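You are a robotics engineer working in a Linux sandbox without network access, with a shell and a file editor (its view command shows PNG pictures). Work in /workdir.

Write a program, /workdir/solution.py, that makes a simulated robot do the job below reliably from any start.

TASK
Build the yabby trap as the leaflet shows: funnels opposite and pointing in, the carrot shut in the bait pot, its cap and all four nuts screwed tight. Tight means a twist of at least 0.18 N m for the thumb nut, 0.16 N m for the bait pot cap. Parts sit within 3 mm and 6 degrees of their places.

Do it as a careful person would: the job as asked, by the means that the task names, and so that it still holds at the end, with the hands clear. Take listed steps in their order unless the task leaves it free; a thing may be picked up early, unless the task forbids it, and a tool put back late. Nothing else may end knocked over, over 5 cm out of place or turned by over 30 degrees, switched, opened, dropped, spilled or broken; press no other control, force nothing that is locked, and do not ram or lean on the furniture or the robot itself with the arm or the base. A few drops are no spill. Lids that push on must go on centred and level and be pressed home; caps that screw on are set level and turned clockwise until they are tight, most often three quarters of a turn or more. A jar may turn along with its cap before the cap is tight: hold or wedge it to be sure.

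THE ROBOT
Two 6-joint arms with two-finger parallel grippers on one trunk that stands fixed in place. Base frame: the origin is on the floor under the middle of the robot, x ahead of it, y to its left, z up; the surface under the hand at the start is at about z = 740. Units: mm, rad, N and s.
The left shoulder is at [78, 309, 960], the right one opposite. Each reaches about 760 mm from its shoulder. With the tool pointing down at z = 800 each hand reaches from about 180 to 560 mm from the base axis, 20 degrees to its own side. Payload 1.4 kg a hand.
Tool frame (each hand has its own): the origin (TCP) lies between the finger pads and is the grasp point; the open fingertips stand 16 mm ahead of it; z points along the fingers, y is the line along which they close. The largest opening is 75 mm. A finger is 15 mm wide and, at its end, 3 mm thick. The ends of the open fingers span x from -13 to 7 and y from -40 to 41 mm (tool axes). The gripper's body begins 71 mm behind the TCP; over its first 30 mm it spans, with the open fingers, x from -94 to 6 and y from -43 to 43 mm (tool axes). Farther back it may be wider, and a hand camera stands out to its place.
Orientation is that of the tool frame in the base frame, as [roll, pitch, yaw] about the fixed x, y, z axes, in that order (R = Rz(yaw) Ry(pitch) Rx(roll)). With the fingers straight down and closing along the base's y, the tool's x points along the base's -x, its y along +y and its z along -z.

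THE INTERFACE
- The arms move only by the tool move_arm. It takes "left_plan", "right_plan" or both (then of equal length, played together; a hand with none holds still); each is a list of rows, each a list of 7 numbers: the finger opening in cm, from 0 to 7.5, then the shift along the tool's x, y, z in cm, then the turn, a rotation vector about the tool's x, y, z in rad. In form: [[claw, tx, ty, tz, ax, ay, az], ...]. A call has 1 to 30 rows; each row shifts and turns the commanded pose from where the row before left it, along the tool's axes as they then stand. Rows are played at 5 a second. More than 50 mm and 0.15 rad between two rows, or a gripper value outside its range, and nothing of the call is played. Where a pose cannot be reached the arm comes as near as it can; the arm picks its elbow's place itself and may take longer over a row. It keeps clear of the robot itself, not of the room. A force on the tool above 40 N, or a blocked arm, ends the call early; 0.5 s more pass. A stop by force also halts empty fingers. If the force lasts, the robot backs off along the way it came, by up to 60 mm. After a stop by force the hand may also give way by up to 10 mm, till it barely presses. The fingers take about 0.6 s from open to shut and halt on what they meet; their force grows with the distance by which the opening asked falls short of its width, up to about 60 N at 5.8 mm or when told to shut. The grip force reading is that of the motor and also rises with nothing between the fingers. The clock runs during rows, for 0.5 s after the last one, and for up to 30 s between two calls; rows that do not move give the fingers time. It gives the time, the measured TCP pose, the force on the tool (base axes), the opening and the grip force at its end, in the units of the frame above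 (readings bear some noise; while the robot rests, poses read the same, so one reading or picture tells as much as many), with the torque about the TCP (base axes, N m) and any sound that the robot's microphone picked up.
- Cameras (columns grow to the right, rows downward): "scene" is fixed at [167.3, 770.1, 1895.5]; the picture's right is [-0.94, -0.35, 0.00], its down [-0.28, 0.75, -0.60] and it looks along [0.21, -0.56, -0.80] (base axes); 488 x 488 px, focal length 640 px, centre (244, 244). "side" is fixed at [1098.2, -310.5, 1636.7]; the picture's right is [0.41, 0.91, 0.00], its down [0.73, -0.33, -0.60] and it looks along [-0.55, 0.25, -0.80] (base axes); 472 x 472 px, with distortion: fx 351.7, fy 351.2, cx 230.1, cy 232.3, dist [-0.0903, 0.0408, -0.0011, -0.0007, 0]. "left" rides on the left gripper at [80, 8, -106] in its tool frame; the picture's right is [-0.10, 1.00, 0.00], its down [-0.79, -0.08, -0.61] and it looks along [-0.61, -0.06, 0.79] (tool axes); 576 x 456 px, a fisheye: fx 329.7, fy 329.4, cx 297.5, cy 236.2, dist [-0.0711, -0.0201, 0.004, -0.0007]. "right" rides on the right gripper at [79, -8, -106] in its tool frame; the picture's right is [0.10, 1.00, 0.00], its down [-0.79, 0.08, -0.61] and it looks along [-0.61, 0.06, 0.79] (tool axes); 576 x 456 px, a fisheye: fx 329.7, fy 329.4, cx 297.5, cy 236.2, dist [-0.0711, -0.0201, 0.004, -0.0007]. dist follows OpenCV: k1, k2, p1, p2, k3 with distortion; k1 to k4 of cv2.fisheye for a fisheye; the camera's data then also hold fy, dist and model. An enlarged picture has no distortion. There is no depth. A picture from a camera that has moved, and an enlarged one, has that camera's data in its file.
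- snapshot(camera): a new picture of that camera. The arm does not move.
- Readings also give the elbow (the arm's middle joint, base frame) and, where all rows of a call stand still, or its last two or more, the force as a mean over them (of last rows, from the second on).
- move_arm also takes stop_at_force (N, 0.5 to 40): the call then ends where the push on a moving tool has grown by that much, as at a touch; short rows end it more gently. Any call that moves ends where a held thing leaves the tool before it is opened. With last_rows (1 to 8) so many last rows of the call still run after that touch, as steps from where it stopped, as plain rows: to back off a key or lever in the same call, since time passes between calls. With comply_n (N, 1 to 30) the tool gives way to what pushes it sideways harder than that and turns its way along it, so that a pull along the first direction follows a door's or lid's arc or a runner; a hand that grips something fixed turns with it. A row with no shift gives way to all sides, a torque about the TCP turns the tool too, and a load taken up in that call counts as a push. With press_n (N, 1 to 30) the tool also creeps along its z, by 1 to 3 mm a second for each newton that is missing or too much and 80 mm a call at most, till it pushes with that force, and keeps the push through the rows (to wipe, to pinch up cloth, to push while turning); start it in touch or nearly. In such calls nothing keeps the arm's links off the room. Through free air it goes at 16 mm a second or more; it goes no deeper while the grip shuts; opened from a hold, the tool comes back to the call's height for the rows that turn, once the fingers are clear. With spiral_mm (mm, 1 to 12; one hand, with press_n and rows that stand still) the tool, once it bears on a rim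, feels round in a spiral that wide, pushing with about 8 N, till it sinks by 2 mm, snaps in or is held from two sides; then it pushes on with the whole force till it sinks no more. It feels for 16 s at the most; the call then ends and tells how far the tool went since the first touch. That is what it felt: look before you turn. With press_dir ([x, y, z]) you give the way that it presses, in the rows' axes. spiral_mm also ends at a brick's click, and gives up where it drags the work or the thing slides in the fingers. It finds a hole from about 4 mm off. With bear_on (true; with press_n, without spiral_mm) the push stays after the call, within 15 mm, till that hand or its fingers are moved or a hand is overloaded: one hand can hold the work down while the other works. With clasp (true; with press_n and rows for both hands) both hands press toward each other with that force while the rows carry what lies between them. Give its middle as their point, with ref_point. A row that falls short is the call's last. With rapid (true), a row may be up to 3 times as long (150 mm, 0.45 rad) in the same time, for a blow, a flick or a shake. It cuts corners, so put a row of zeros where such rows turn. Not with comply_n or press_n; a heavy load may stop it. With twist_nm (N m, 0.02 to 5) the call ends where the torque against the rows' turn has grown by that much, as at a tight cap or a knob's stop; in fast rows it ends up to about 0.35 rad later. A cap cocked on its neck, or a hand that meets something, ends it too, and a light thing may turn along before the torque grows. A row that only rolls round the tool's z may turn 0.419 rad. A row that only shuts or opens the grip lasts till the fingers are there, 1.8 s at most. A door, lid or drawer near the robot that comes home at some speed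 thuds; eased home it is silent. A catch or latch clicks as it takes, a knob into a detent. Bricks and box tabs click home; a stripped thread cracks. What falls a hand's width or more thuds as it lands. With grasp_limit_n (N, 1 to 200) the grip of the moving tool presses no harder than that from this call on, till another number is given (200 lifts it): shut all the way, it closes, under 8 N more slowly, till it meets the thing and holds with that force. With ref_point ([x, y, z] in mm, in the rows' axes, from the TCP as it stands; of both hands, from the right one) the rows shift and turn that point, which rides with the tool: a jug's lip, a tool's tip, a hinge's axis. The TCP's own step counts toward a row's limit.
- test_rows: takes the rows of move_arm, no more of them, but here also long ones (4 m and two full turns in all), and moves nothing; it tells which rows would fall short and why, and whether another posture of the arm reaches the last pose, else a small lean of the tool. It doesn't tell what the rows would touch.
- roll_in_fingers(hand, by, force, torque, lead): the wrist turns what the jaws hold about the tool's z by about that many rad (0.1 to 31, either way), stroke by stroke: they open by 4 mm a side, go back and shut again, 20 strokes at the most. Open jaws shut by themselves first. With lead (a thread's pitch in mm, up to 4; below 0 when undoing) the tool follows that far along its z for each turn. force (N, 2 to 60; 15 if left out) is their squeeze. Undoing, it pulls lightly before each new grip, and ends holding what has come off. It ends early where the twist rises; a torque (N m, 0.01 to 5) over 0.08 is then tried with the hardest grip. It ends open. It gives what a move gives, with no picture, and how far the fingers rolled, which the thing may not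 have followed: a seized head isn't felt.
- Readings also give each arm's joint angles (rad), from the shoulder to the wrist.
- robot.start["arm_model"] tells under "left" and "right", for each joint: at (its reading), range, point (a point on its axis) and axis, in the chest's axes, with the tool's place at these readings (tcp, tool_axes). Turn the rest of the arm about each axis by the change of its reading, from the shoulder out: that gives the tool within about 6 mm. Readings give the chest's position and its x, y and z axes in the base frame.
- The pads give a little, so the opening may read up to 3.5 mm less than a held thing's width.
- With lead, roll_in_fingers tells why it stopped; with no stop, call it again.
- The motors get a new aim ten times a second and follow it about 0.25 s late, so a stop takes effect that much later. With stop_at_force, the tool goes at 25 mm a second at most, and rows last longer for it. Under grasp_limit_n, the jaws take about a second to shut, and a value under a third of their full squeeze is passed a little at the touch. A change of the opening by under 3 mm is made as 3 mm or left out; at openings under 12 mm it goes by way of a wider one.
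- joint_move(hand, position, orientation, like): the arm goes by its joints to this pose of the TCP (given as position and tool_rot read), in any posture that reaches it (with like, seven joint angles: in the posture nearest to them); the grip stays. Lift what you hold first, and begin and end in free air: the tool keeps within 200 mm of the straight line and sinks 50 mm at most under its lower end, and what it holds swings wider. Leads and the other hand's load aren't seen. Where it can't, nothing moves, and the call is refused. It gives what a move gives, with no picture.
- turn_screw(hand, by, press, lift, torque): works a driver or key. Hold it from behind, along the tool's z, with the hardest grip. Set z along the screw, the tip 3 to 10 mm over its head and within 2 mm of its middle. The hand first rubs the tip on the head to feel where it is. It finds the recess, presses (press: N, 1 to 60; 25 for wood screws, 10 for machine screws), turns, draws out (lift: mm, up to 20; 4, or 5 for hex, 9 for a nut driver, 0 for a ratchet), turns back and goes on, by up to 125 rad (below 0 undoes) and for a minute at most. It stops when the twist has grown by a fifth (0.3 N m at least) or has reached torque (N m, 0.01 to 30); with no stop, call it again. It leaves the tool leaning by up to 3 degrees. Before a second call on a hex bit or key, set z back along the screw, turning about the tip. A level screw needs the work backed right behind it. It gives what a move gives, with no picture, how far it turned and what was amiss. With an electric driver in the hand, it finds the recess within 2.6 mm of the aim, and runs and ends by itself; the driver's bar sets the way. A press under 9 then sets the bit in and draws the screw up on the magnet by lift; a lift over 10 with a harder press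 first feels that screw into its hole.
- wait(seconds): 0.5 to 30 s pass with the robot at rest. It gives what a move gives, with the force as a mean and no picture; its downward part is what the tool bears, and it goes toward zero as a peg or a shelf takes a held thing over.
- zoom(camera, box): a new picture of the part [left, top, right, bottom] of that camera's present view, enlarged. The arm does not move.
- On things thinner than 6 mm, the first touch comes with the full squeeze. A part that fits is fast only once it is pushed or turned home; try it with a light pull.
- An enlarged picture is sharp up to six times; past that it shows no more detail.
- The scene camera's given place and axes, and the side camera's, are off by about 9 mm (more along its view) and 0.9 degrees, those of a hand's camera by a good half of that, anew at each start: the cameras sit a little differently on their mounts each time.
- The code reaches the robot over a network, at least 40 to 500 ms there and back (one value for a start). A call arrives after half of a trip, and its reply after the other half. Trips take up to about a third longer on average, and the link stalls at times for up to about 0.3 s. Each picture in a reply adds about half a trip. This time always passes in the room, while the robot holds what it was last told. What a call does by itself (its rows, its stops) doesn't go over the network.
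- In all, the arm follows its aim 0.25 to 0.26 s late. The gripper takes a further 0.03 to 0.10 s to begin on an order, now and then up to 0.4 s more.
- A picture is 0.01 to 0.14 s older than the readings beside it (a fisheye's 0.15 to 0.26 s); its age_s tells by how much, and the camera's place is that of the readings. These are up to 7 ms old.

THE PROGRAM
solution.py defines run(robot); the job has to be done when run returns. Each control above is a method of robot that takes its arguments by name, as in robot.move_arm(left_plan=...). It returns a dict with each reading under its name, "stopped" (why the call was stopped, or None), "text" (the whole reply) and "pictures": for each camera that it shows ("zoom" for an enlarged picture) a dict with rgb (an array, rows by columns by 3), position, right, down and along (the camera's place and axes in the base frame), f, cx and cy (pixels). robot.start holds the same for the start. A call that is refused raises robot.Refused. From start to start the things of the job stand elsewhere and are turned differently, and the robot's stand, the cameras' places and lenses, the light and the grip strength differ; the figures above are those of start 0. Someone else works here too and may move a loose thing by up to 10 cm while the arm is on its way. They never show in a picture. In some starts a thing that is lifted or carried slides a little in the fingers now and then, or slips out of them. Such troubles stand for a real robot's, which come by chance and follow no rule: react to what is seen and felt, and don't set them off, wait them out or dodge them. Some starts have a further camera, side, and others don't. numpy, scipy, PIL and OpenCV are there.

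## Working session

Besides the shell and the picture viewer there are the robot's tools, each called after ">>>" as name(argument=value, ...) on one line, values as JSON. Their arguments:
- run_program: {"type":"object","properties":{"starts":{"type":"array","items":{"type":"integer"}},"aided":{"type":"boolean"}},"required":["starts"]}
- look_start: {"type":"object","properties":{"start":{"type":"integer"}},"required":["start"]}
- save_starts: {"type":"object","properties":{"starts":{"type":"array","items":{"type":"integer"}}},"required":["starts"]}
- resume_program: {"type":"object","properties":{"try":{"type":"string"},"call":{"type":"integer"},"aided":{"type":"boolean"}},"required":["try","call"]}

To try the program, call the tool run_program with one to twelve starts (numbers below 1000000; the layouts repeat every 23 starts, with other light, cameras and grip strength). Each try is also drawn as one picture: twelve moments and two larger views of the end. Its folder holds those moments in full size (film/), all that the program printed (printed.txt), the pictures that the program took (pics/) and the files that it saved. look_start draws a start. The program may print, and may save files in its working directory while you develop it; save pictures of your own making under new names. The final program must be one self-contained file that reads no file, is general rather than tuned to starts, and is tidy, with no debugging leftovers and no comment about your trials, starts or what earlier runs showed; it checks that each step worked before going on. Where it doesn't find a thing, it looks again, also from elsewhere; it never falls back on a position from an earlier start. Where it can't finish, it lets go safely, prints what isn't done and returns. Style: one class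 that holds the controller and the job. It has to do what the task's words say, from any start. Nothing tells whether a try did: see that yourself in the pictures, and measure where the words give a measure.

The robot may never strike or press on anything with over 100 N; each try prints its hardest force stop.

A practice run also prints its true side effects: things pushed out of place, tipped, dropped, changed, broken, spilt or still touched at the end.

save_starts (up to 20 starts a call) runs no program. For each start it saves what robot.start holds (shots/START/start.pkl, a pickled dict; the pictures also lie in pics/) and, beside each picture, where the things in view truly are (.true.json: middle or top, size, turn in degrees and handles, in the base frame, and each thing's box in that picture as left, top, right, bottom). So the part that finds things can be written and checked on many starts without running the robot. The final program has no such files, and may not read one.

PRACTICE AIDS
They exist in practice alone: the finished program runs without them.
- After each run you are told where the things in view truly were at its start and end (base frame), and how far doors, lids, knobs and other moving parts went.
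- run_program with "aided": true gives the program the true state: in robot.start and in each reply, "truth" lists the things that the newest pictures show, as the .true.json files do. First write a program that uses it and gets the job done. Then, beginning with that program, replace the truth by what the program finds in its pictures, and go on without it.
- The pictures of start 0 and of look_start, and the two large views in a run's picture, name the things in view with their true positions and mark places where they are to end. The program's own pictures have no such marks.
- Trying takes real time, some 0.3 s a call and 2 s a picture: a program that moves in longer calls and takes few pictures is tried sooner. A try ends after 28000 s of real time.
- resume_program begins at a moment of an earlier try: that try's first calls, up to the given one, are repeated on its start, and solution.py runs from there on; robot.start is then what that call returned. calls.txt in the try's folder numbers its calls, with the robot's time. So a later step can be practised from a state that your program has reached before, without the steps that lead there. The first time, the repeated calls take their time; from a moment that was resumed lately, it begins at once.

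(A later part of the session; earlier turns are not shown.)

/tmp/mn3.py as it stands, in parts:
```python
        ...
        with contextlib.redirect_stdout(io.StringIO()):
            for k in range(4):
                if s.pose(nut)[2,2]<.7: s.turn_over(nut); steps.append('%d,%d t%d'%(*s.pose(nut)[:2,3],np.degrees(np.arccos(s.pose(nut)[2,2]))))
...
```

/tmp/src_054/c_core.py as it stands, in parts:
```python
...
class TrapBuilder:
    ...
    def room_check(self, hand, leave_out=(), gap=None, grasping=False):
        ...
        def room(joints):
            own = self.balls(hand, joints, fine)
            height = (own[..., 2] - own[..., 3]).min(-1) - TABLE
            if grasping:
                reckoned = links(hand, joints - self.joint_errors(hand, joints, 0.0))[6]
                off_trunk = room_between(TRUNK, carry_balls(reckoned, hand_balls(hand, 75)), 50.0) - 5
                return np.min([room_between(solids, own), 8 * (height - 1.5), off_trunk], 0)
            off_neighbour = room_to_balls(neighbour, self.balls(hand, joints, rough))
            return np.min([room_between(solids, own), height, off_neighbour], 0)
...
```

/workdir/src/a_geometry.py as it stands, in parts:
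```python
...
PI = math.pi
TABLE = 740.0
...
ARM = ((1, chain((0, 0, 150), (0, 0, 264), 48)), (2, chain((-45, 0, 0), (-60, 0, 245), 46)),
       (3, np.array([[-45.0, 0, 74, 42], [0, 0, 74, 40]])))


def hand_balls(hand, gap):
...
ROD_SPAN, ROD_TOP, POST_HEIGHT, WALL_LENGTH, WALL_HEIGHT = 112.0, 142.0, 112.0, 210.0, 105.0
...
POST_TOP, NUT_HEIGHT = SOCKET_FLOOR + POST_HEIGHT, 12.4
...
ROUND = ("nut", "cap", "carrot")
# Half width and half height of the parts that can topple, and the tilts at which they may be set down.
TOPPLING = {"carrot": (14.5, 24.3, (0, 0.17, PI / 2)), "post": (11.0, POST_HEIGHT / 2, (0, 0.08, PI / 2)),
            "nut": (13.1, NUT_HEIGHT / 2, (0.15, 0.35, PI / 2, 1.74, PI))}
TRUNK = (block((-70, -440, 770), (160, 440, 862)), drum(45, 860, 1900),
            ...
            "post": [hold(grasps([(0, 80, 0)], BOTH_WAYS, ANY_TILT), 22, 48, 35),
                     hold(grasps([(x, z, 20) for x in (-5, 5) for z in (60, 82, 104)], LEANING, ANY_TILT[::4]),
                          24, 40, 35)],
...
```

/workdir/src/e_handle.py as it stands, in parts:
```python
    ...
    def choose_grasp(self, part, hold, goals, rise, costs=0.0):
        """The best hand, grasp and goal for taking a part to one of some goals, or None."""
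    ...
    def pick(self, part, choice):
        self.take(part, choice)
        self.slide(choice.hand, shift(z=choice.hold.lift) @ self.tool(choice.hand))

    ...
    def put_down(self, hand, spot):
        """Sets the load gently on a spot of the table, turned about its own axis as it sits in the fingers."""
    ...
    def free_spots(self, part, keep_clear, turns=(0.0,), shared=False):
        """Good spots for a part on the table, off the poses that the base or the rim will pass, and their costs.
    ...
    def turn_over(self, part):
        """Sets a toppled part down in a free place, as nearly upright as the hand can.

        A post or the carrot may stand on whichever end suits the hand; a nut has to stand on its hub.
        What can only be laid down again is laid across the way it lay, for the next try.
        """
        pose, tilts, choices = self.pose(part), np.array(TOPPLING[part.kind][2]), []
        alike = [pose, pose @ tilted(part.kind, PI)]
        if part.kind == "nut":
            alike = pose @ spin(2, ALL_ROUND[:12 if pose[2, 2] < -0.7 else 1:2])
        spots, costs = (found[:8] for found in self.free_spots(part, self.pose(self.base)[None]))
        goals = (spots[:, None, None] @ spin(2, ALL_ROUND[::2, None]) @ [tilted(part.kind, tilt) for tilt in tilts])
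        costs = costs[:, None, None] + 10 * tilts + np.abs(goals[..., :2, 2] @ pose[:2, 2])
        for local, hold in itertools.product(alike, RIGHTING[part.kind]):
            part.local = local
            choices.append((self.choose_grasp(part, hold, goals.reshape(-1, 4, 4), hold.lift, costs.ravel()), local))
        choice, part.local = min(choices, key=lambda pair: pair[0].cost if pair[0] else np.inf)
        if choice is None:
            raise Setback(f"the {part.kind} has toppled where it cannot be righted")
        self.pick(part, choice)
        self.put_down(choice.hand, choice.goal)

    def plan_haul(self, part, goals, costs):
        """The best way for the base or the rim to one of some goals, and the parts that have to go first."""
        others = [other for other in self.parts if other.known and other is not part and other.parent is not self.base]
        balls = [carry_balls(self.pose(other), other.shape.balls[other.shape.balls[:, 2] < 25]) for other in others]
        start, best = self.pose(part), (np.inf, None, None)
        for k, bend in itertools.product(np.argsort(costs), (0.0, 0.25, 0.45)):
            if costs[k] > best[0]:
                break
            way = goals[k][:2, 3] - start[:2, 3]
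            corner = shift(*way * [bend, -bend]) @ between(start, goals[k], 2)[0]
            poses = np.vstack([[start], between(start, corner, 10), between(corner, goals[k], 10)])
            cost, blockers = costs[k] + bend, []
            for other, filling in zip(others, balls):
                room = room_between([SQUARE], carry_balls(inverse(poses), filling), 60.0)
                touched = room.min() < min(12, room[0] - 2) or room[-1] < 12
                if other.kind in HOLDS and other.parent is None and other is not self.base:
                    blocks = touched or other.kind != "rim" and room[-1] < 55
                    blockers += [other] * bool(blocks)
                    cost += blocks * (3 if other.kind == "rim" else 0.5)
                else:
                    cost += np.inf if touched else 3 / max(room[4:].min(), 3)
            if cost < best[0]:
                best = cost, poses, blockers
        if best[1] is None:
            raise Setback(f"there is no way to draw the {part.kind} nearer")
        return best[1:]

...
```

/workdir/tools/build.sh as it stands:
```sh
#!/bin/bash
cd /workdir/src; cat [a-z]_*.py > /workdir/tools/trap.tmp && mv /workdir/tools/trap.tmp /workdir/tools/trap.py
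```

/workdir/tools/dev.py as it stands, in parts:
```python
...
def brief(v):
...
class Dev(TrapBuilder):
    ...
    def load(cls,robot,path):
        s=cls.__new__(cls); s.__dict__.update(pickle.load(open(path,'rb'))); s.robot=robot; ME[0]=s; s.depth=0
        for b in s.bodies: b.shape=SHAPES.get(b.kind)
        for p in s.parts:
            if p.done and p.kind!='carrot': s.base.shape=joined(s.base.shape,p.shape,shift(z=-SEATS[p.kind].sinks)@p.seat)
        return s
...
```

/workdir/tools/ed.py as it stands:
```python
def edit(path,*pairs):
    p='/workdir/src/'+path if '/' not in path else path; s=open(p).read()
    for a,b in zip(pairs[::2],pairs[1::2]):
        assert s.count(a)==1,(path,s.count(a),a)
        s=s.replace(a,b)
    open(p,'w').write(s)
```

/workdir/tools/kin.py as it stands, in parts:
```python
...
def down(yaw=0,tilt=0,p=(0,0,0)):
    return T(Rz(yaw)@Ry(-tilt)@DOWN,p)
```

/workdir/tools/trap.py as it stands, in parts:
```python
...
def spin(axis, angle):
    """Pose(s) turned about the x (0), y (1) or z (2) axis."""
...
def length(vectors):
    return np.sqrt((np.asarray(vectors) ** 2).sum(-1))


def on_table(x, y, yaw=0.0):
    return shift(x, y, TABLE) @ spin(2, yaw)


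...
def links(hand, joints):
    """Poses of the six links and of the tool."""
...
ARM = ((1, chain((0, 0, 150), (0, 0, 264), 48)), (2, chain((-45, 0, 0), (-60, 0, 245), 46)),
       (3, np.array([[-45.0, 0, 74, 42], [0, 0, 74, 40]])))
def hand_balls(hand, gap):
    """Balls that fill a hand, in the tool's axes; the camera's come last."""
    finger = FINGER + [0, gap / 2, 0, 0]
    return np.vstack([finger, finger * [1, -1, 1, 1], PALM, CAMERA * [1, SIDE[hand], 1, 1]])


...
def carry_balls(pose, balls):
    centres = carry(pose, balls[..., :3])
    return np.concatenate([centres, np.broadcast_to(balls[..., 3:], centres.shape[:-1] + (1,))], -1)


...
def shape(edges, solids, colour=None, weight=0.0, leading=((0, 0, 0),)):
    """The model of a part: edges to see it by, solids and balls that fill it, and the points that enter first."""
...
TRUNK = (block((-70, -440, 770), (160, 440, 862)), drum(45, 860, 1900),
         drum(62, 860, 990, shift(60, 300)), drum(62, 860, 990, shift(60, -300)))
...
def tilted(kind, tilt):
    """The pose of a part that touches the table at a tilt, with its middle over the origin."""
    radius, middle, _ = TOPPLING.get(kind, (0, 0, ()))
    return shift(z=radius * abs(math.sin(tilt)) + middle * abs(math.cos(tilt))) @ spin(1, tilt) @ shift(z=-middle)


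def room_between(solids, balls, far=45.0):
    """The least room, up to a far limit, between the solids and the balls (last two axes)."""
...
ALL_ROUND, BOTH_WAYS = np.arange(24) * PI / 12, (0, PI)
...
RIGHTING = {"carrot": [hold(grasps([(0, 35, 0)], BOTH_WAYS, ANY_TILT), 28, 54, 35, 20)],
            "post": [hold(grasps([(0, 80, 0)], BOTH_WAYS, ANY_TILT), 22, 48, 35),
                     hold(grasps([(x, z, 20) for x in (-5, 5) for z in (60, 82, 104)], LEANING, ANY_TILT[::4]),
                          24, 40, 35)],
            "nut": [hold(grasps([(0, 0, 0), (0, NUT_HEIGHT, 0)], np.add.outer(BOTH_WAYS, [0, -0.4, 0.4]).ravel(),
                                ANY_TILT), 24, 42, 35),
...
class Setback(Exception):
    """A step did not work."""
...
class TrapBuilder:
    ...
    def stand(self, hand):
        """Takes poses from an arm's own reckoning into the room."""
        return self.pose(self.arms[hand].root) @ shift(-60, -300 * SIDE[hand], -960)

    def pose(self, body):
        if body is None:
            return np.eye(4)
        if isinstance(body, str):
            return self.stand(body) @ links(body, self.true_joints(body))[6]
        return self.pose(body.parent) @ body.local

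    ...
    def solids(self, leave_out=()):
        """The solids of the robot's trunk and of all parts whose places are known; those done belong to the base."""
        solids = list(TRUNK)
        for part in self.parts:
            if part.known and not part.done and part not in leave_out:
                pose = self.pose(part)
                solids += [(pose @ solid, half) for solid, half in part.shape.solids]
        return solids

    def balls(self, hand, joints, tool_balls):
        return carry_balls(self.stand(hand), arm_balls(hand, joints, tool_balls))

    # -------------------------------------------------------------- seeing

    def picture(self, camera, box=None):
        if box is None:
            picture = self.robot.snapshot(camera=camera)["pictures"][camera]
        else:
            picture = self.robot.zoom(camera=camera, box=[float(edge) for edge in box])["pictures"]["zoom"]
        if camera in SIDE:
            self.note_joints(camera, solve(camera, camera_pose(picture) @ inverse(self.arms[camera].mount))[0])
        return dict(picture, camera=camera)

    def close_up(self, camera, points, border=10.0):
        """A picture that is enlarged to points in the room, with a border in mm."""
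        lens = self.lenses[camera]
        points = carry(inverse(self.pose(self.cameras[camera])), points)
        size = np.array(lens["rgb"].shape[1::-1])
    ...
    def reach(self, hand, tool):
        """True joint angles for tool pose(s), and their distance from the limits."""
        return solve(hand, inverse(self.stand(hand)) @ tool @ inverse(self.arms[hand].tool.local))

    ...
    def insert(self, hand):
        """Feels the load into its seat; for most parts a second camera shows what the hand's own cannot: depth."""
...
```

```bash
cd /workdir; export OMP_NUM_THREADS=1 OPENBLAS_NUM_THREADS=1; python3 - <<'E'
import sys; sys.path.insert(0,'tools')
from ed import edit
edit('e_handle.py','''        spots, costs = (found[:8] for found in self.free_spots(part, self.pose(self.base)[None]))
''','''        spots = self.random.permutation(self.free_spots(part, self.pose(self.base)[None])[0])[:8]
''','''        costs = costs[:, None, None] + 10 * tilts + np.abs(goals[..., :2, 2] @ pose[:2, 2])
''','''        near = np.exp(-length(goals[..., :2, 3] - pose[:2, 3]) / 100)
        costs = tilts * (10 + near) + np.abs(goals[..., :2, 2] @ pose[:2, 2])
''','What can only be laid down again is laid across the way it lay, for the next try.','What can only be laid down again is laid elsewhere and across the way it lay, for the next try.')
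E
tools/build.sh; sed -i 's/range(4):/range(6):/' /tmp/mn3.py; (timeout 400 python3 /tmp/mn3.py 5 30 > /tmp/p2b.txt 2>&1 & timeout 400 python3 /tmp/mn3.py 19 30 > /tmp/p19b.txt 2>&1; wait); for f in p2 p19; do paste <(sed 's/ cpu.*//' /tmp/$f.txt) <(sed 's/.*yaw [-0-9]*//; s/ cpu.*//' /tmp/${f}b.txt) | grep -v "tilt 0 .*OK.*OK" | tr -d "'"; done
```

```text
1 289,-220 gap 30 tilt 90 yaw -98 [280,-400 t0] OK	 [260,-440 t0] OK
2 326,-279 gap 25 tilt 180 yaw -107 [301,-408 t90, 260,-439 t0] OK	 [366,-514 t90, 439,-459 t0] OK
4 359,-172 gap 32 tilt 90 yaw -65 [439,-240 t0] OK	 [399,-440 t0] OK
5 226,-144 gap 4 tilt 180 yaw -95 [279,-399 t180, 292,-423 t90, 319,-438 t0] OK	 [299,-519 t180, 286,-384 t90, 236,-525 t90, 399,-459 t0] OK
7 464,-202 gap 29 tilt 90 yaw 66 [414,-357 t90, 418,-361 t0] OK	 [334,-437 t90, 300,-518 t0] OK
8 296,-183 gap 43 tilt 180 yaw -141 [439,-240 t180, 433,-245 t90, 437,-239 t0] OK	 [379,-479 t180, 236,-527 t90, 399,-499 t0] OK
10 473,55 gap 8 tilt 90 yaw 60 [] SETBACK the nut has toppled where	 [] SETBACK the nut has toppled where
11 411,-285 gap 18 tilt 180 yaw -162 [418,-368 t90, 417,-359 t0] OK	 [378,-488 t90, 419,-419 t0] OK
13 393,-229 gap 2 tilt 90 yaw 83 [293,-399 t90, 299,-399 t0] OK	 [313,-519 t90, 400,-437 t0] OK
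14 340,-271 gap 39 tilt 180 yaw -111 [301,-408 t90, 260,-439 t0] OK	 [412,-456 t90, 262,-434 t90, 419,-459 t0] OK
16 466,-176 gap 38 tilt 90 yaw 68 [434,-237 t90, 439,-241 t0] OK	 [374,-477 t90, 318,-401 t0] OK
17 264,-160 gap 20 tilt 180 yaw -103 [286,-405 t90, 284,-395 t90, 281,-401 t0] OK	 [238,-528 t90, 260,-400 t0] OK
19 410,-288 gap 22 tilt 90 yaw 45 [398,-358 t0] OK	 [378,-458 t0] OK
20 430,-153 gap 13 tilt 180 yaw -46 [431,-237 t90, 439,-242 t0] OK	 [351,-462 t90, 379,-519 t0] OK
22 491,109 gap 26 tilt 90 yaw 108 [] SETBACK the nut has toppled where	 [] SETBACK the nut has toppled where
23 370,-295 gap 24 tilt 180 yaw -86 [392,-364 t90, 399,-359 t0] OK	 [351,-480 t90, 279,-517 t0] OK
25 246,-188 gap 48 tilt 90 yaw 104 [285,-398 t90, 281,-405 t90, 280,-400 t0] OK	 [285,-518 t90, 260,-400 t0] OK
26 341,-175 gap 35 tilt 180 yaw -48 [301,-408 t90, 300,-400 t0] OK	 [297,-527 t90, 419,-459 t0] OK
28 427,-152 gap 12 tilt 90 yaw 139 [444,-235 t90, 440,-240 t0] OK	 [344,-495 t90, 399,-519 t0] OK
29 252,-171 gap 31 tilt 180 yaw -37 [283,-407 t90, 280,-400 t0] OK	 [259,-508 t90, 260,-400 t0] OK
ok 28 of 30	ok 28 of 30
1 218,-152 gap 6 tilt 90 yaw 150 [] SETBACK the nut has toppled where	 [] SETBACK the nut has toppled where
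2 259,-259 gap 42 tilt 180 yaw 126 [373,-304 t90, 399,-279 t0] OK	 [433,-244 t90, 458,-358 t0] OK
4 322,-314 gap 13 tilt 90 yaw -102 [419,-419 t0] OK	 [439,-379 t0] OK
5 175,-94 gap 9 tilt 180 yaw -6 [] SETBACK the nut has toppled where	 [] SETBACK the nut has toppled where
7 360,-159 gap 13 tilt 90 yaw 116 [439,-246 t90, 433,-239 t90, 439,-242 t0] OK	 [234,-502 t90, 459,-358 t0] OK
8 265,-258 gap 37 tilt 180 yaw -77 [318,-411 t90, 339,-460 t0] OK	 [331,-481 t90, 359,-479 t0] OK
9 207,-165 gap 19 tilt 0 yaw 31 [] SETBACK the nut is out of reach	 [] SETBACK the nut is out of reach
10 240,-215 gap 34 tilt 90 yaw -26 [339,-300 t0] OK	 [439,-300 t0] OK
11 489,-93 gap 25 tilt 180 yaw -33 [432,-243 t90, 438,-238 t0] OK	 [439,-399 t180, 279,-508 t90, 280,-339 t0] OK
13 352,-187 gap 41 tilt 90 yaw -123 [440,-240 t0] OK	 [260,-520 t0] OK
14 338,-199 gap 9 tilt 180 yaw 171 [399,-260 t180, 403,-267 t90, 405,-277 t90, 400,-280 t0] OK	 [439,-379 t180, 307,-296 t90, 262,-525 t90, 281,-339 t0] OK
16 395,-165 gap 19 tilt 90 yaw 146 [423,-394 t90, 419,-399 t0] OK	 [423,-434 t90, 379,-519 t0] OK
17 272,-177 gap 31 tilt 180 yaw 137 [278,-248 t90, 286,-241 t90, 278,-246 t90, 286,-241 t90] SETBACK the nut is out of reach	 [241,-511 t90, 439,-479 t0] OK
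19 377,-200 gap 48 tilt 90 yaw 58 [434,-236 t90, 438,-241 t0] OK	 [434,-396 t90, 396,-525 t90, 459,-359 t0] OK
20 329,-216 gap 2 tilt 180 yaw -116 [299,-399 t180, 293,-404 t90, 358,-418 t0] OK	 [259,-439 t180, 395,-393 t90, 358,-501 t0] OK
22 340,-184 gap 15 tilt 90 yaw 113 [405,-257 t90, 420,-260 t0] OK	 [445,-377 t90, 420,-240 t0] OK
23 375,-370 gap 33 tilt 180 yaw -175 [431,-380 t90, 439,-377 t0] OK	 [240,-488 t90, 280,-359 t0] OK
25 274,-188 gap 42 tilt 90 yaw 31 [283,-265 t90, 285,-236 t90, 283,-245 t90, 285,-236 t90] SETBACK the nut is out of reach	 [243,-525 t90, 445,-416 t90, 260,-460 t0] OK
26 328,-230 gap 11 tilt 180 yaw -109 [359,-299 t180, 365,-306 t90, 360,-299 t0] OK	 [459,-339 t180, 277,-527 t90, 240,-480 t0] OK
28 179,71 gap 5 tilt 90 yaw 4 [] SETBACK the nut has toppled where	 [] SETBACK the nut has toppled where
29 388,-159 gap 13 tilt 180 yaw 142 [439,-239 t180, 443,-247 t90, 445,-237 t90, 440,-240 t0] OK	 [259,-339 t180, 451,-358 t90, 240,-493 t90, 359,-519 t0] OK
ok 24 of 30	ok 26 of 30
```

```bash
cd /workdir; export OMP_NUM_THREADS=1 OPENBLAS_NUM_THREADS=1; python3 - <<'E'
import sys; sys.path.insert(0,'tools')
from ed import edit
edit('e_handle.py','''        spots = self.random.permutation(self.free_spots(part, self.pose(self.base)[None])[0])[:8]
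''','''        spots, costs = self.free_spots(part, self.pose(self.base)[None])
        few = self.random.permutation(len(spots))[:9]
''','''        goals = (spots[:, None, None] @ spin(2, ALL_ROUND[::2, None]) @ [tilted(part.kind, tilt) for tilt in tilts])
        near = np.exp(-length(goals[..., :2, 3] - pose[:2, 3]) / 100)
        costs = tilts * (10 + near) + np.abs(goals[..., :2, 2] @ pose[:2, 2])
''','''        goals = spots[few, None, None] @ spin(2, ALL_ROUND[::2, None]) @ [tilted(part.kind, tilt) for tilt in tilts]
        same = (np.abs(np.cos(tilts) - pose[2, 2]) < 0.3) & (length(goals[..., :2, 3] - pose[:2, 3]) < 50)
        costs = costs[few, None, None] + 10 * tilts + np.abs(goals[..., :2, 2] @ pose[:2, 2]) + same
''')
E
tools/build.sh; (timeout 400 python3 /tmp/mn3.py 5 30 > /tmp/p2b.txt 2>&1 & timeout 400 python3 /tmp/mn3.py 19 30 > /tmp/p19b.txt 2>&1; wait); cat /tmp/p2b.txt /tmp/p19b.txt | sed 's/ cpu.*//' | grep -v "tilt 0 .*OK" | tr -d "'"
```

```text
1 289,-220 gap 30 tilt 90 yaw -98 [280,-400 t0] OK
2 326,-279 gap 25 tilt 180 yaw -107 [301,-408 t90, 260,-439 t0] OK
4 359,-172 gap 32 tilt 90 yaw -65 [439,-240 t0] OK
5 226,-144 gap 4 tilt 180 yaw -95 [279,-399 t180, 280,-451 t90, 279,-480 t0] OK
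7 464,-202 gap 29 tilt 90 yaw 66 [414,-357 t90, 418,-361 t0] OK
8 296,-183 gap 43 tilt 180 yaw -141 [439,-240 t180, 433,-245 t90, 398,-478 t0] OK
10 473,55 gap 8 tilt 90 yaw 60 [] SETBACK the nut has toppled where
11 411,-285 gap 18 tilt 180 yaw -162 [418,-368 t90, 417,-359 t0] OK
13 393,-229 gap 2 tilt 90 yaw 83 [293,-399 t90, 299,-399 t0] OK
14 340,-271 gap 39 tilt 180 yaw -111 [301,-408 t90, 260,-439 t0] OK
16 466,-176 gap 38 tilt 90 yaw 68 [434,-237 t90, 439,-241 t0] OK
17 264,-160 gap 20 tilt 180 yaw -103 [286,-405 t90, 304,-455 t90, 299,-460 t0] OK
19 410,-288 gap 22 tilt 90 yaw 45 [398,-358 t0] OK
20 430,-153 gap 13 tilt 180 yaw -46 [431,-237 t90, 439,-242 t0] OK
22 491,109 gap 26 tilt 90 yaw 108 [] SETBACK the nut has toppled where
23 370,-295 gap 24 tilt 180 yaw -86 [392,-364 t90, 399,-360 t0] OK
25 246,-188 gap 48 tilt 90 yaw 104 [285,-398 t90, 281,-465 t90, 280,-459 t0] OK
26 341,-175 gap 35 tilt 180 yaw -48 [301,-408 t90, 300,-400 t0] OK
28 427,-152 gap 12 tilt 90 yaw 139 [444,-235 t90, 440,-240 t0] OK
29 252,-171 gap 31 tilt 180 yaw -37 [283,-407 t90, 280,-400 t0] OK
ok 28 of 30
1 218,-152 gap 6 tilt 90 yaw 150 [] SETBACK the nut has toppled where
2 259,-259 gap 42 tilt 180 yaw 126 [373,-304 t90, 399,-320 t0] OK
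4 322,-314 gap 13 tilt 90 yaw -102 [399,-439 t0] OK
5 175,-94 gap 9 tilt 180 yaw -6 [] SETBACK the nut has toppled where
7 360,-159 gap 13 tilt 90 yaw 116 [285,-337 t90, 242,-485 t90, 305,-497 t90, 259,-500 t0] OK
8 265,-258 gap 37 tilt 180 yaw -77 [353,-425 t90, 339,-439 t0] OK
9 207,-165 gap 19 tilt 0 yaw 31 [] SETBACK the nut is out of reach
10 240,-215 gap 34 tilt 90 yaw -26 [379,-300 t0] OK
11 489,-93 gap 25 tilt 180 yaw -33 [432,-263 t90, 458,-338 t0] OK
13 352,-187 gap 41 tilt 90 yaw -123 [440,-260 t0] OK
14 338,-199 gap 9 tilt 180 yaw 171 [379,-280 t180, 383,-287 t90, 417,-260 t0] OK
16 395,-165 gap 19 tilt 90 yaw 146 [423,-394 t90, 399,-399 t0] OK
17 272,-177 gap 31 tilt 180 yaw 137 [298,-248 t90, 253,-518 t90, 260,-519 t0] OK
19 377,-200 gap 48 tilt 90 yaw 58 [454,-236 t90, 438,-260 t0] OK
20 329,-216 gap 2 tilt 180 yaw -116 [319,-399 t180, 300,-428 t90, 260,-419 t0] OK
22 340,-184 gap 15 tilt 90 yaw 113 [385,-277 t90, 400,-300 t0] OK
23 375,-370 gap 33 tilt 180 yaw -175 [276,-527 t90, 240,-519 t0] OK
25 274,-188 gap 42 tilt 90 yaw 31 [256,-494 t90, 239,-519 t0] OK
26 328,-230 gap 11 tilt 180 yaw -109 [399,-260 t180, 393,-265 t90, 358,-298 t0] OK
28 179,71 gap 5 tilt 90 yaw 4 [] SETBACK the nut has toppled where
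29 388,-159 gap 13 tilt 180 yaw 142 [439,-259 t180, 431,-238 t90, 419,-242 t0] OK
ok 26 of 30
```

>>> resume_program(try="runs/055_start393", call=210)

```text
start 393: the program ran to its end; ended at 674 s after 109 calls; force stops 0; side effects: none; picture: runs/057_start393/film.png
truly, at the start (base frame, mm): yabby trap base middle [610.0, 52.0, 811.0], turned -97.0 degrees; corner post middle [351.0, 443.0, 796.0], turned -120.0 degrees; mesh wall middle [556.0, 237.0, 800.0], turned 4.0 degrees; corner post middle [391.0, 382.0, 796.0], turned -98.0 degrees; mesh wall middle [552.0, 291.0, 800.0], turned 4.0 degrees; corner post middle [443.0, 519.0, 796.0], turned -52.0 degrees; funnel wall middle [548.0, 354.0, 800.0], turned 4.0 degrees; corner post middle [661.0, 483.0, 796.0], turned -82.0 degrees; funnel wall middle [544.0, 407.0, 800.0], turned 4.0 degrees; carrot chunk middle [493.0, -367.0, 764.0], turned 157.0 degrees; top rim middle [740.0, -278.0, 764.0], turned -17.0 degrees; thumb nut middle [504.0, -247.0, 746.0], turned 36.0 degrees; thumb nut middle [368.0, -115.0, 746.0], turned 107.0 degrees; thumb nut middle [248.0, -197.0, 746.0], turned 43.0 degrees; thumb nut middle [517.0, -525.0, 746.0], turned 108.0 degrees; bait pot cap middle [365.0, -267.0, 752.0], turned -46.0 degrees
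truly, at the end (base frame, mm): yabby trap base middle [315.0, 3.0, 811.0], turned -90.0 degrees; corner post middle [351.0, 443.0, 796.0], turned -120.0 degrees; mesh wall middle [556.0, 237.0, 800.0], turned 4.0 degrees; corner post middle [391.0, 382.0, 796.0], turned -98.0 degrees; mesh wall middle [552.0, 291.0, 800.0], turned 4.0 degrees; corner post middle [426.0, 116.0, 806.0], turned 90.0 degrees; funnel wall middle [548.0, 354.0, 800.0], turned 4.0 degrees; corner post middle [661.0, 483.0, 796.0], turned -82.0 degrees; funnel wall middle [544.0, 407.0, 800.0], turned 4.0 degrees; top rim middle [740.0, -278.0, 764.0], turned -17.0 degrees; thumb nut middle [504.0, -247.0, 746.0], turned 36.0 degrees; thumb nut middle [291.0, -383.0, 746.0], turned 53.0 degrees; thumb nut middle [248.0, -197.0, 746.0], turned 43.0 degrees; thumb nut middle [517.0, -525.0, 746.0], turned 108.0 degrees; bait pot cap middle [315.0, 3.0, 791.0], turned -53.0 degrees; wall rack middle [550.0, 315.0, 755.0], turned 4.0 degrees
['P(362 444 740 y60 t0)', 'P(401 383 740 y-9 t0)', 'P(670 481 740 y8 t0)', 'P(434 116 750 y90 t0)']
```

```bash
cd /workdir; grep -n "" runs/057_start393/log.txt | sed -n '/> turn_over/,/< recheck/p' | cut -c1-230; grep -c "leant" runs/057_start393/log.txt; grep -h "TEXT" runs/054*/log.txt | sed 's/^ *[0-9]* *[0-9]* *//; s/[0-9.]\+/N/g' | sort | uniq -c
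```

```text
141:  47  530     > turn_over post@441,147
142:  47  530      > take post@441,259 choice(left tilt 80 at [ 13.4   4.1 104.6] goal P(300 340 740 y110 t0) cost 30.68)
143:  47  530       > go left P(420 144 821 y-87 t20) P(428 150 793 y-87 t20) P(437 155 764 y-87 t20) P(437 155 799 y-87 t20)
144:  49  540       fit 80 left post match 0.73 level 0.81 n 239 surprise 1.5 stout 0.0 move [-0.1  0.  -0.1 -1.5 -1.4 -0.1]
145:  51  544       fit 81 left post match 0.75 level 0.63 n 165 surprise 1.1 stout 0.0 move [ 0.1  0.  -0.  -0.  -0.5 -0.1]
146:  52  546       grip 0 l tcp [438.5 154.8 765.1] lag [  0  11 -10   4   0  -1] F [-2.3, -0.4, 1.9] T [0.03, -0.02, 0.06] gap 21.2 53.4
147:  53  548      > put_down left P(300 340 740 y110 t0)
148:  53  548       > go left P(291 352 879 y-53 t80) P(291 352 844 y-53 t80)
149:  56  557       fit 82 left post match 0.29 level 0.28 n 84 surprise 2.4 stout 0.0 move [ 1.3  1.6  0.1 -3.4  2.9 -0.7] LOW
150:  56  557       fit 83 left post match 0.69 level 0.77 n 80 surprise 7.0 stout 0.0 move [ 0.7  0.3 15.6  2.6  2.3  0.4] LOW
151:  56  557       fit 84 left post match 0.75 level 0.84 n 85 surprise 2.8 stout 0.0 move [ 0.4  0.2 16.9  2.4  1.6 -0. ]
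152:  58  562       TEXT the left forearm leant on something, up to 10 N
153:  58  562       pushed miss [-0.5  0.4  1.5] l tcp [292.6 349.6 845.9] lag [ -4  17  -1 -45  -4   4] F [0.4, -1.6, 3.2] T [-0.24, 0.18, 0.01] gap 21.2 54.4
154:  58  562       > release left
155:  59  563        TEXT the left forearm leant on something, up to 8 N
156:  59  563        pushed miss [3.3 2.5 7.7] l tcp [295.8 352.  853.5] lag [  1  -1   7   4 -15  13] F [-0.5, 1.3, -1.1] T [0.07, 0.01, -0.08] gap 21.2 54.1
157:  60  565        grip 40 l tcp [296.4 353.1 855.3] lag [  2  -1  12 -12 -12  17] F [0.1, -1.9, 2.1] T [0.06, -0.03, -0.04] gap 40.3 0.1
158:  62  567       fit 85 left post match 0.80 level 0.73 n 261 surprise 2.2 stout 0.0 move [ 0.1  0.  -0.1 -1.5  2.1 -2.3]
159:  62  567     < turn_over None cpu 4
160:  62  567    < recheck None cpu 4
2
      3 TEXT left hand out of reach, approached as far as the arm can: row N (row N: the arm would meet the robot's body; short by N mm and N rad)
      1 TEXT right hand out of reach, approached as far as the arm can: row N (row N: the arm can't take that pose from this posture; short by N mm and N rad)
     14 TEXT right hand out of reach, approached as far as the arm can: row N (row N: the arm would meet the other arm; short by N mm and N rad)
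      1 TEXT right hand out of reach, approached as far as the arm can: row N (row N: the arm would meet the robot's body; short by N mm and N rad)
```

```bash
cd /workdir; ls runs/057_start393 runs/057_start393/film; python3 - <<'E'
import sys,glob; sys.path.insert(0,'tools')
from dev import *
s=Dev.load(None,glob.glob('runs/057_start393/s*.pkl')[0])
hold=RIGHTING['post'][1]
for G in ((300,340,110),(300,240,74)):
  goal=on_table(*G[:2],np.radians(G[2]))
  for g in hold.grasps:
    if length(g[:3,3]-[13.4,4.1,104.6])<.3 and abs(np.degrees(np.arccos(-g[2,2]))-80)<1: break
  T=goal@g; j,m=s.reach('left',T); fr=[s.stand('left')@f for f in links('left',j)]
  print(brief(T),'joints',np.round(j*100),'margin',m); print([f[:3,3] for f in fr])
  for link,balls in ARM+((6,hand_balls('left',22)),):
    b=carry_balls(fr[link],balls); print(' link',link,'low',(b[:,2]-b[:,3]).min().round(),'trunk',[round(float(room_between([t],b,300))) for t in TRUNK],'parts',[ (brief(p),round(float(room_between([(s.pose(p)@a,h) for a,h in p.shape.solids],b,200)))) for p in s.parts if p.kind=='post'][:2])
E
grep -l "leant" runs/*/log.txt
```

```text
runs/057_start393:
calls.txt
film
film.png
fits
log.txt
pics
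printed.txt
s103.pkl
s45.pkl
solution.py

runs/057_start393/film:
00_435s.png
01_437s.png
02_461s.png
03_491s.png
04_520s.png
05_532s.png
06_532s.png
07_561s.png
08_593s.png
09_625s.png
10_659s.png
11_674s.png
P(292 351 845 y-53 t80) joints [-95.  96. 221.  99.  36.  54.] margin 0.32123186398509984
[array([ 55. , 301.6, 962.7]), array([ 66.6, 317.9, 962.8]), array([ 189.6,  494.9, 1115.3]), array([224.2, 538.2, 869.2]), array([188.5, 486.9, 829.7]), array([188.5, 486.9, 829.7]), array([292.2, 350.4, 844. ])]
 link 1 low 1001.0 trunk [139, 300, 35, 300] parts [('post@361,443', 200), ('post@400,382', 200)]
 link 2 low 823.0 trunk [71, 300, 167, 300] parts [('post@361,443', 110), ('post@400,382', 174)]
 link 3 low 750.0 trunk [14, 300, 121, 300] parts [('post@361,443', 116), ('post@400,382', 176)]
 link 6 low 751.0 trunk [17, 300, 94, 300] parts [('post@361,443', 59), ('post@400,382', 79)]
P(300 254 845 y-89 t80) joints [-48. 106. 197. 129.  49.  36.] margin 0.24183766533108098
[array([ 55. , 301.6, 962.7]), array([ 72.8, 310.8, 962.9]), array([ 275.8,  416.8, 1094.2]), array([356.6, 455.9, 858.5]), array([296.1, 424.4, 829.7]), array([296.1, 424.4, 829.7]), array([299.8, 253. , 844. ])]
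 link 1 low 990.0 trunk [129, 300, 33, 300] parts [('post@361,443', 199), ('post@400,382', 200)]
 link 2 low 812.0 trunk [147, 300, 180, 300] parts [('post@361,443', -39), ('post@400,382', 24)]
 link 3 low 746.0 trunk [96, 300, 152, 300] parts [('post@361,443', -6), ('post@400,382', 45)]
 link 6 low 751.0 trunk [82, 300, 121, 300] parts [('post@361,443', 17), ('post@400,382', 39)]
runs/056_start393/log.txt
runs/057_start393/log.txt
```

View /workdir/runs/057_start393/film.png

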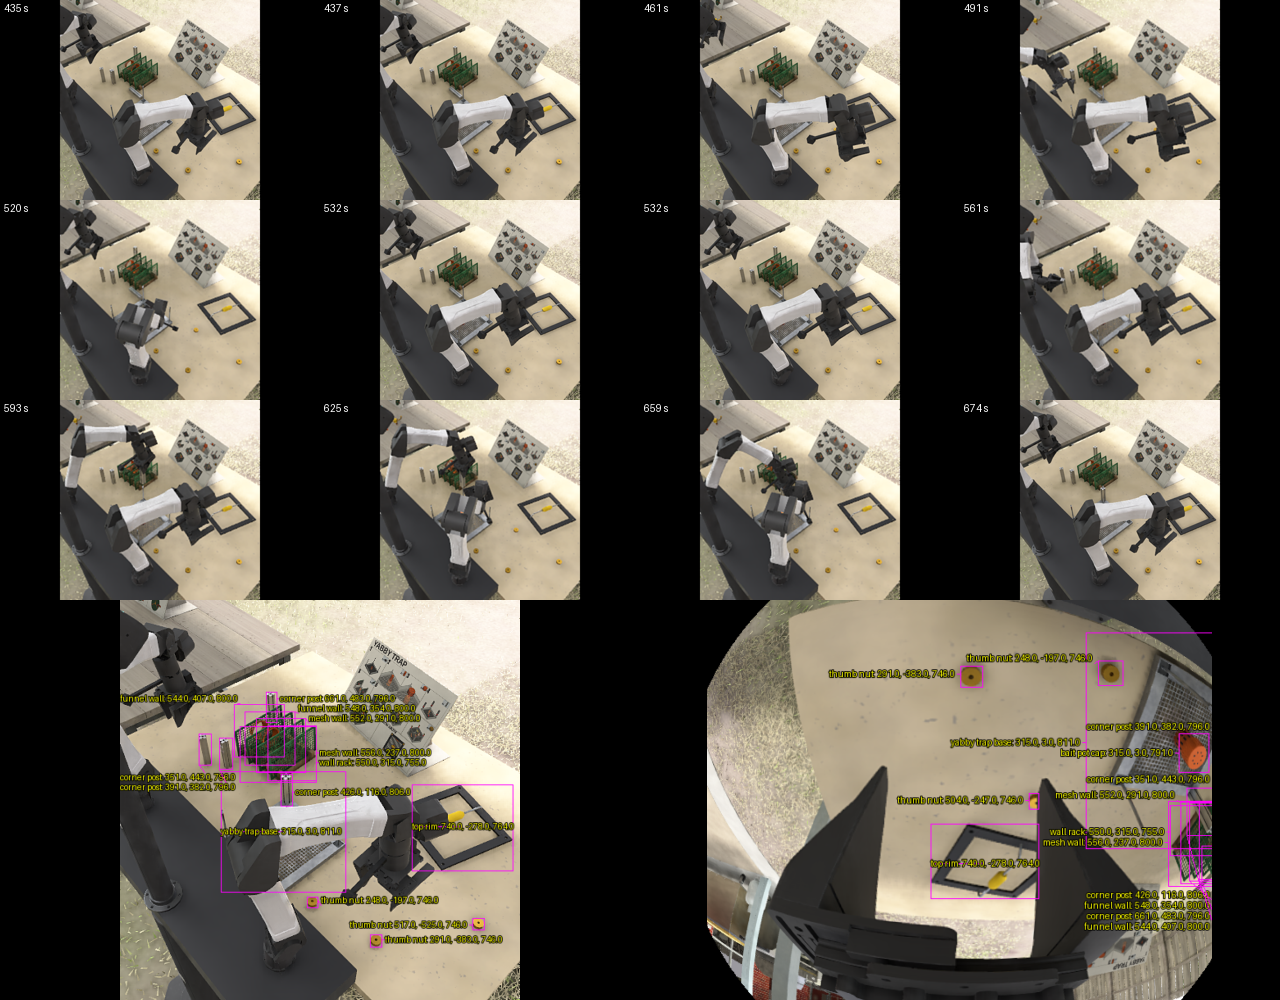

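```bash
cd /workdir; export OMP_NUM_THREADS=1 OPENBLAS_NUM_THREADS=1; python3 - <<'E'
import sys; sys.path.insert(0,'tools')
from ed import edit
edit('c_core.py','''            height = (own[..., 2] - own[..., 3]).min(-1) - TABLE
''','''            heights = own[..., 2] - own[..., 3] - TABLE
            height = np.minimum(heights.min(-1), heights[..., :-len(fine)].min(-1) - LINK_SPARE)
''')
edit('a_geometry.py','''       (3, np.array([[-45.0, 0, 74, 42], [0, 0, 74, 40]])))
''','''       (3, np.array([[-45.0, 0, 74, 42], [0, 0, 74, 40]])))
LINK_SPARE = 24.0  # how far the corners of the links may stand out of these balls toward the table
''')
E
tools/build.sh; (timeout 400 python3 /tmp/mp1.py 2 24 > /tmp/p2c.txt 2>&1 & timeout 400 python3 /tmp/mp1.py 19 24 > /tmp/p19c.txt 2>&1; wait); cat /tmp/p2c.txt /tmp/p19c.txt | tr -d "'"; (timeout 400 python3 /tmp/mn3.py 5 30 > /tmp/p2b.txt 2>&1 & timeout 400 python3 /tmp/mn3.py 19 30 > /tmp/p19b.txt 2>&1; wait); cat /tmp/p2b.txt /tmp/p19b.txt | sed 's/ cpu.*//' | grep -v " OK" | tr -d "'"
```

```text
0 433,205 gap 6 yaw -90  [] SETBACK the post has toppled w cpu 2
1 403,194 gap 10 yaw 61  [339,239 t0] OK cpu 2
2 337,277 gap 47 yaw 66  [319,259 t0] OK cpu 2
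3 671,463 gap 44 yaw -39  [339,280 t0] OK cpu 1
4 268,489 gap 91 yaw -42  [339,479 t0] OK cpu 1
5 409,346 gap 4 yaw 37  [339,320 t0] OK cpu 2
6 478,460 gap 13 yaw -18  [339,559 t0] OK cpu 1
7 539,89 gap 32 yaw -13  [339,259 t0] OK cpu 1
8 486,-111 gap 10 yaw -73  [379,-259 t0] OK cpu 2
9 341,392 gap 27 yaw -7  [346,375 t90, 339,300 t0] OK cpu 3
10 310,260 gap 72 yaw 76  [319,300 t0] OK cpu 1
11 248,253 gap 91 yaw 23  [319,300 t0] OK cpu 1
12 293,496 gap 102 yaw 61  [259,440 t0] OK cpu 1
13 399,237 gap 32 yaw -63  [339,259 t0] OK cpu 1
14 407,-173 gap 13 yaw 38  [359,-239 t0] OK cpu 1
15 688,431 gap 20 yaw 74  [] SETBACK the post has toppled w cpu 1
16 301,195 gap 42 yaw -12  [351,314 t90, 299,299 t0] OK cpu 3
17 342,355 gap 33 yaw 46  [319,300 t0] OK cpu 2
18 209,224 gap 78 yaw 6  [319,259 t0] OK cpu 2
19 352,212 gap 24 yaw 85  [359,239 t0] OK cpu 2
20 413,487 gap 17 yaw -61  [339,479 t0] OK cpu 2
21 386,169 gap 5 yaw 27  [339,260 t0] OK cpu 2
22 375,197 gap 17 yaw -52  [339,280 t0] OK cpu 2
23 590,502 gap 21 yaw -72  [339,559 t0] OK cpu 1
ok 22 of 24
0 172,-51 gap 10 yaw -86  [] SETBACK the post has toppled w cpu 2
1 409,320 gap 19 yaw 40  [279,579 t0] OK cpu 2
2 398,469 gap 1 yaw 64  [299,539 t0] OK cpu 1
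3 226,361 gap 100 yaw 1  [299,559 t0] OK cpu 1
4 431,436 gap 7 yaw 37  [373,475 t90, 359,479 t0] OK cpu 3
5 440,446 gap 12 yaw -20  [279,579 t0] OK cpu 2
6 397,563 gap 50 yaw 68  [248,601 t90, 259,619 t0] OK cpu 2
7 314,389 gap 16 yaw 78  [319,340 t0] OK cpu 1
8 481,-20 gap 15 yaw 86  [364,-276 t90, 379,-280 t0] OK cpu 3
9 317,177 gap 42 yaw -3  [319,215 t0] OK cpu 2
10 347,288 gap 13 yaw 31  [308,191 t90, 299,239 t0] OK cpu 4
11 392,293 gap 29 yaw 85  [359,300 t0] OK cpu 2
12 427,415 gap 8 yaw -9  [359,499 t0] OK cpu 2
13 470,443 gap 41 yaw 1  [280,483 t90, 259,499 t0] OK cpu 2
14 519,546 gap 122 yaw -2  [299,539 t0] OK cpu 1
15 331,373 gap 20 yaw -87  [259,420 t0] OK cpu 1
16 263,326 gap 53 yaw 66  [279,219 t0] OK cpu 1
17 225,163 gap 26 yaw -6  [319,219 t0] OK cpu 2
18 444,486 gap 35 yaw 82  [319,579 t0] OK cpu 1
19 299,259 gap 82 yaw -83  [339,299 t0] OK cpu 1
20 190,208 gap 35 yaw 77  [] SETBACK the post has toppled w cpu 2
21 496,387 gap 19 yaw -38  [299,539 t0] OK cpu 1
22 491,-93 gap 2 yaw 55  [439,-299 t0] OK cpu 1
23 337,342 gap 45 yaw -89  [319,319 t0] OK cpu 2
ok 22 of 24
10 473,55 gap 8 tilt 90 yaw 60 [] SETBACK the nut has toppled where
22 491,109 gap 26 tilt 90 yaw 108 [] SETBACK the nut has toppled where
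ok 28 of 30
1 218,-152 gap 6 tilt 90 yaw 150 [] SETBACK the nut has toppled where
5 175,-94 gap 9 tilt 180 yaw -6 [] SETBACK the nut has toppled where
9 207,-165 gap 19 tilt 0 yaw 31 [] SETBACK the nut is out of reach
28 179,71 gap 5 tilt 90 yaw 4 [] SETBACK the nut has toppled where
ok 26 of 30
```

```bash
cd /workdir; export OMP_NUM_THREADS=1 OPENBLAS_NUM_THREADS=1; grep -n "TOPPLING" src/*.py | cut -c1-170; python3 - <<'E'
import sys,re; sys.path.insert(0,'tools')
from ed import edit
s=open('src/e_handle.py').read()
a=s.index('        pose, tilts, choices = self.pose(part), np.array(TOPPLING'); b=s.index('    def plan_haul')
s=s[:a]+'''        pose = self.pose(part)
        alike = [pose, pose @ tilted(part.kind, PI)]
        if part.kind == "nut":
            alike = pose @ spin(2, ALL_ROUND[:12 if pose[2, 2] < -0.7 else 1:2])
        spots, spot_costs = self.free_spots(part, self.pose(self.base)[None])
        few = self.random.permutation(len(spots))[:9, None, None]
        for tilts in map(np.array, TOPPLING[part.kind][2]):
            goals = spots[few] @ spin(2, ALL_ROUND[::2, None]) @ [tilted(part.kind, tilt) for tilt in tilts]
            same = (np.abs(np.cos(tilts) - pose[2, 2]) < 0.3) & (length(goals[..., :2, 3] - pose[:2, 3]) < 50)
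            costs = spot_costs[few] + 10 * tilts + np.abs(goals[..., :2, 2] @ pose[:2, 2]) + same
            goals, choices = goals.reshape(-1, 4, 4), []
            for local, hold in itertools.product(alike, RIGHTING[part.kind]):
                part.local = local
                choices.append((self.choose_grasp(part, hold, goals, hold.lift, costs.ravel()), local))
            choice, part.local = min(choices, key=lambda pair: pair[0].cost if pair[0] else np.inf)
            if choice is not None:
                self.pick(part, choice)
                self.put_down(choice.hand, choice.goal)
                return
        raise Setback(f"the {part.kind} has toppled where it cannot be righted")

'''+s[b:]
open('src/e_handle.py','w').write(s)
edit('a_geometry.py','''# Half width and half height of the parts that can topple, and the tilts at which they may be set down.
TOPPLING = {"carrot": (14.5, 24.3, (0, 0.17, PI / 2)), "post": (11.0, POST_HEIGHT / 2, (0, 0.08, PI / 2)),
            "nut": (13.1, NUT_HEIGHT / 2, (0.15, 0.35, PI / 2, 1.74, PI))}''','''# Half width and half height of the parts that can topple, and the tilts at which they may be set down, best first.
TOPPLING = {"carrot": (14.5, 24.3, ([0, 0.17], [PI / 2])), "post": (11.0, POST_HEIGHT / 2, ([0, 0.08], [PI / 2])),
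            "nut": (13.1, NUT_HEIGHT / 2, ([0.15, 0.35], [PI / 2, 1.74], [PI]))}''',
'(x, z, 20) for x','(x, z, 5) for x')
E
tools/build.sh; (timeout 400 python3 /tmp/mp1.py 2 24 > /tmp/p2c.txt 2>&1 & timeout 400 python3 /tmp/mp1.py 19 24 > /tmp/p19c.txt 2>&1; wait); cat /tmp/p2c.txt /tmp/p19c.txt | tr -d "'" | grep -v "\[[-0-9,]* t0\] OK"; (timeout 400 python3 /tmp/mn3.py 5 30 > /tmp/p2b.txt 2>&1 & timeout 400 python3 /tmp/mn3.py 19 30 > /tmp/p19b.txt 2>&1; wait); cat /tmp/p2b.txt /tmp/p19b.txt | tr -d "'" | grep -v "tilt 0 .*OK" | grep -v "\[[-0-9,]* t0\] OK"
```

```text
src/a_geometry.py:411:TOPPLING = {"carrot": (14.5, 24.3, (0, 0.17, PI / 2)), "post": (11.0, POST_HEIGHT / 2, (0, 0.08, PI / 2)),
src/a_geometry.py:421:    radius, middle, _ = TOPPLING.get(kind, (0, 0, ()))
src/b_vision.py:298:    middles, yaws = CELLS[peaks] + [0, 0, TABLE + TOPPLING["post"][0]], yaws[way[peaks]]
src/d_find.py:16:            height, sigmas[2] = TOPPLING[part.kind][1], 0.26
src/d_find.py:179:            if part.kind in TOPPLING and part.parent is None and self.pose(part)[2, 2] < 0.7:
src/e_handle.py:207:        pose, tilts, choices = self.pose(part), np.array(TOPPLING[part.kind][2]), []
0 433,205 gap 6 yaw -90  [] SETBACK the post has toppled w cpu 3
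9 341,392 gap 27 yaw -7  [346,375 t90, 339,300 t0] OK cpu 3
15 688,431 gap 20 yaw 74  [] SETBACK the post has toppled w cpu 1
ok 22 of 24
0 172,-51 gap 10 yaw -86  [] SETBACK the post has toppled w cpu 2
4 431,436 gap 7 yaw 37  [373,475 t90, 359,479 t0] OK cpu 3
10 347,288 gap 13 yaw 31  [231,568 t90, 259,619 t0] OK cpu 3
20 190,208 gap 35 yaw 77  [] SETBACK the post has toppled w cpu 3
ok 22 of 24
2 326,-279 gap 25 tilt 180 yaw -107 [301,-408 t90, 260,-439 t0] OK cpu 4
5 226,-144 gap 4 tilt 180 yaw -95 [279,-399 t180, 280,-451 t90, 279,-480 t0] OK cpu 19
7 464,-202 gap 29 tilt 90 yaw 66 [414,-357 t90, 418,-361 t0] OK cpu 1
8 296,-183 gap 43 tilt 180 yaw -141 [439,-240 t180, 433,-245 t90, 398,-478 t0] OK cpu 11
10 473,55 gap 8 tilt 90 yaw 60 [] SETBACK the nut has toppled where cpu 2
11 411,-285 gap 18 tilt 180 yaw -162 [418,-368 t90, 417,-359 t0] OK cpu 4
13 393,-229 gap 2 tilt 90 yaw 83 [293,-399 t90, 299,-399 t0] OK cpu 2
14 340,-271 gap 39 tilt 180 yaw -111 [301,-408 t90, 260,-439 t0] OK cpu 4
16 466,-176 gap 38 tilt 90 yaw 68 [434,-237 t90, 439,-241 t0] OK cpu 2
17 264,-160 gap 20 tilt 180 yaw -103 [286,-405 t90, 304,-455 t90, 299,-460 t0] OK cpu 5
20 430,-153 gap 13 tilt 180 yaw -46 [431,-237 t90, 439,-242 t0] OK cpu 5
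22 491,109 gap 26 tilt 90 yaw 108 [] SETBACK the nut has toppled where cpu 1
23 370,-295 gap 24 tilt 180 yaw -86 [392,-364 t90, 399,-360 t0] OK cpu 4
25 246,-188 gap 48 tilt 90 yaw 104 [285,-398 t90, 281,-465 t90, 280,-459 t0] OK cpu 2
26 341,-175 gap 35 tilt 180 yaw -48 [301,-408 t90, 300,-400 t0] OK cpu 4
28 427,-152 gap 12 tilt 90 yaw 139 [444,-235 t90, 440,-240 t0] OK cpu 3
29 252,-171 gap 31 tilt 180 yaw -37 [283,-407 t90, 280,-400 t0] OK cpu 4
ok 28 of 30
1 218,-152 gap 6 tilt 90 yaw 150 [] SETBACK the nut has toppled where cpu 2
2 259,-259 gap 42 tilt 180 yaw 126 [373,-304 t90, 399,-320 t0] OK cpu 4
5 175,-94 gap 9 tilt 180 yaw -6 [] SETBACK the nut has toppled where cpu 19
7 360,-159 gap 13 tilt 90 yaw 116 [285,-337 t90, 242,-485 t90, 305,-497 t90, 259,-500 t0] OK cpu 4
8 265,-258 gap 37 tilt 180 yaw -77 [353,-425 t90, 339,-439 t0] OK cpu 4
9 207,-165 gap 19 tilt 0 yaw 31 [] SETBACK the nut is out of reach cpu 13
11 489,-93 gap 25 tilt 180 yaw -33 [432,-263 t90, 458,-338 t0] OK cpu 4
14 338,-199 gap 9 tilt 180 yaw 171 [379,-280 t180, 383,-287 t90, 417,-260 t0] OK cpu 12
16 395,-165 gap 19 tilt 90 yaw 146 [423,-394 t90, 399,-399 t0] OK cpu 2
17 272,-177 gap 31 tilt 180 yaw 137 [298,-248 t90, 253,-518 t90, 260,-519 t0] OK cpu 5
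19 377,-200 gap 48 tilt 90 yaw 58 [454,-236 t90, 438,-260 t0] OK cpu 2
20 329,-216 gap 2 tilt 180 yaw -116 [319,-399 t180, 300,-428 t90, 260,-419 t0] OK cpu 10
22 340,-184 gap 15 tilt 90 yaw 113 [385,-277 t90, 400,-300 t0] OK cpu 2
23 375,-370 gap 33 tilt 180 yaw -175 [276,-527 t90, 240,-519 t0] OK cpu 4
25 274,-188 gap 42 tilt 90 yaw 31 [256,-494 t90, 239,-519 t0] OK cpu 2
26 328,-230 gap 11 tilt 180 yaw -109 [399,-260 t180, 393,-265 t90, 358,-298 t0] OK cpu 11
28 179,71 gap 5 tilt 90 yaw 4 [] SETBACK the nut has toppled where cpu 3
29 388,-159 gap 13 tilt 180 yaw 142 [439,-259 t180, 431,-238 t90, 419,-242 t0] OK cpu 15
ok 26 of 30
```

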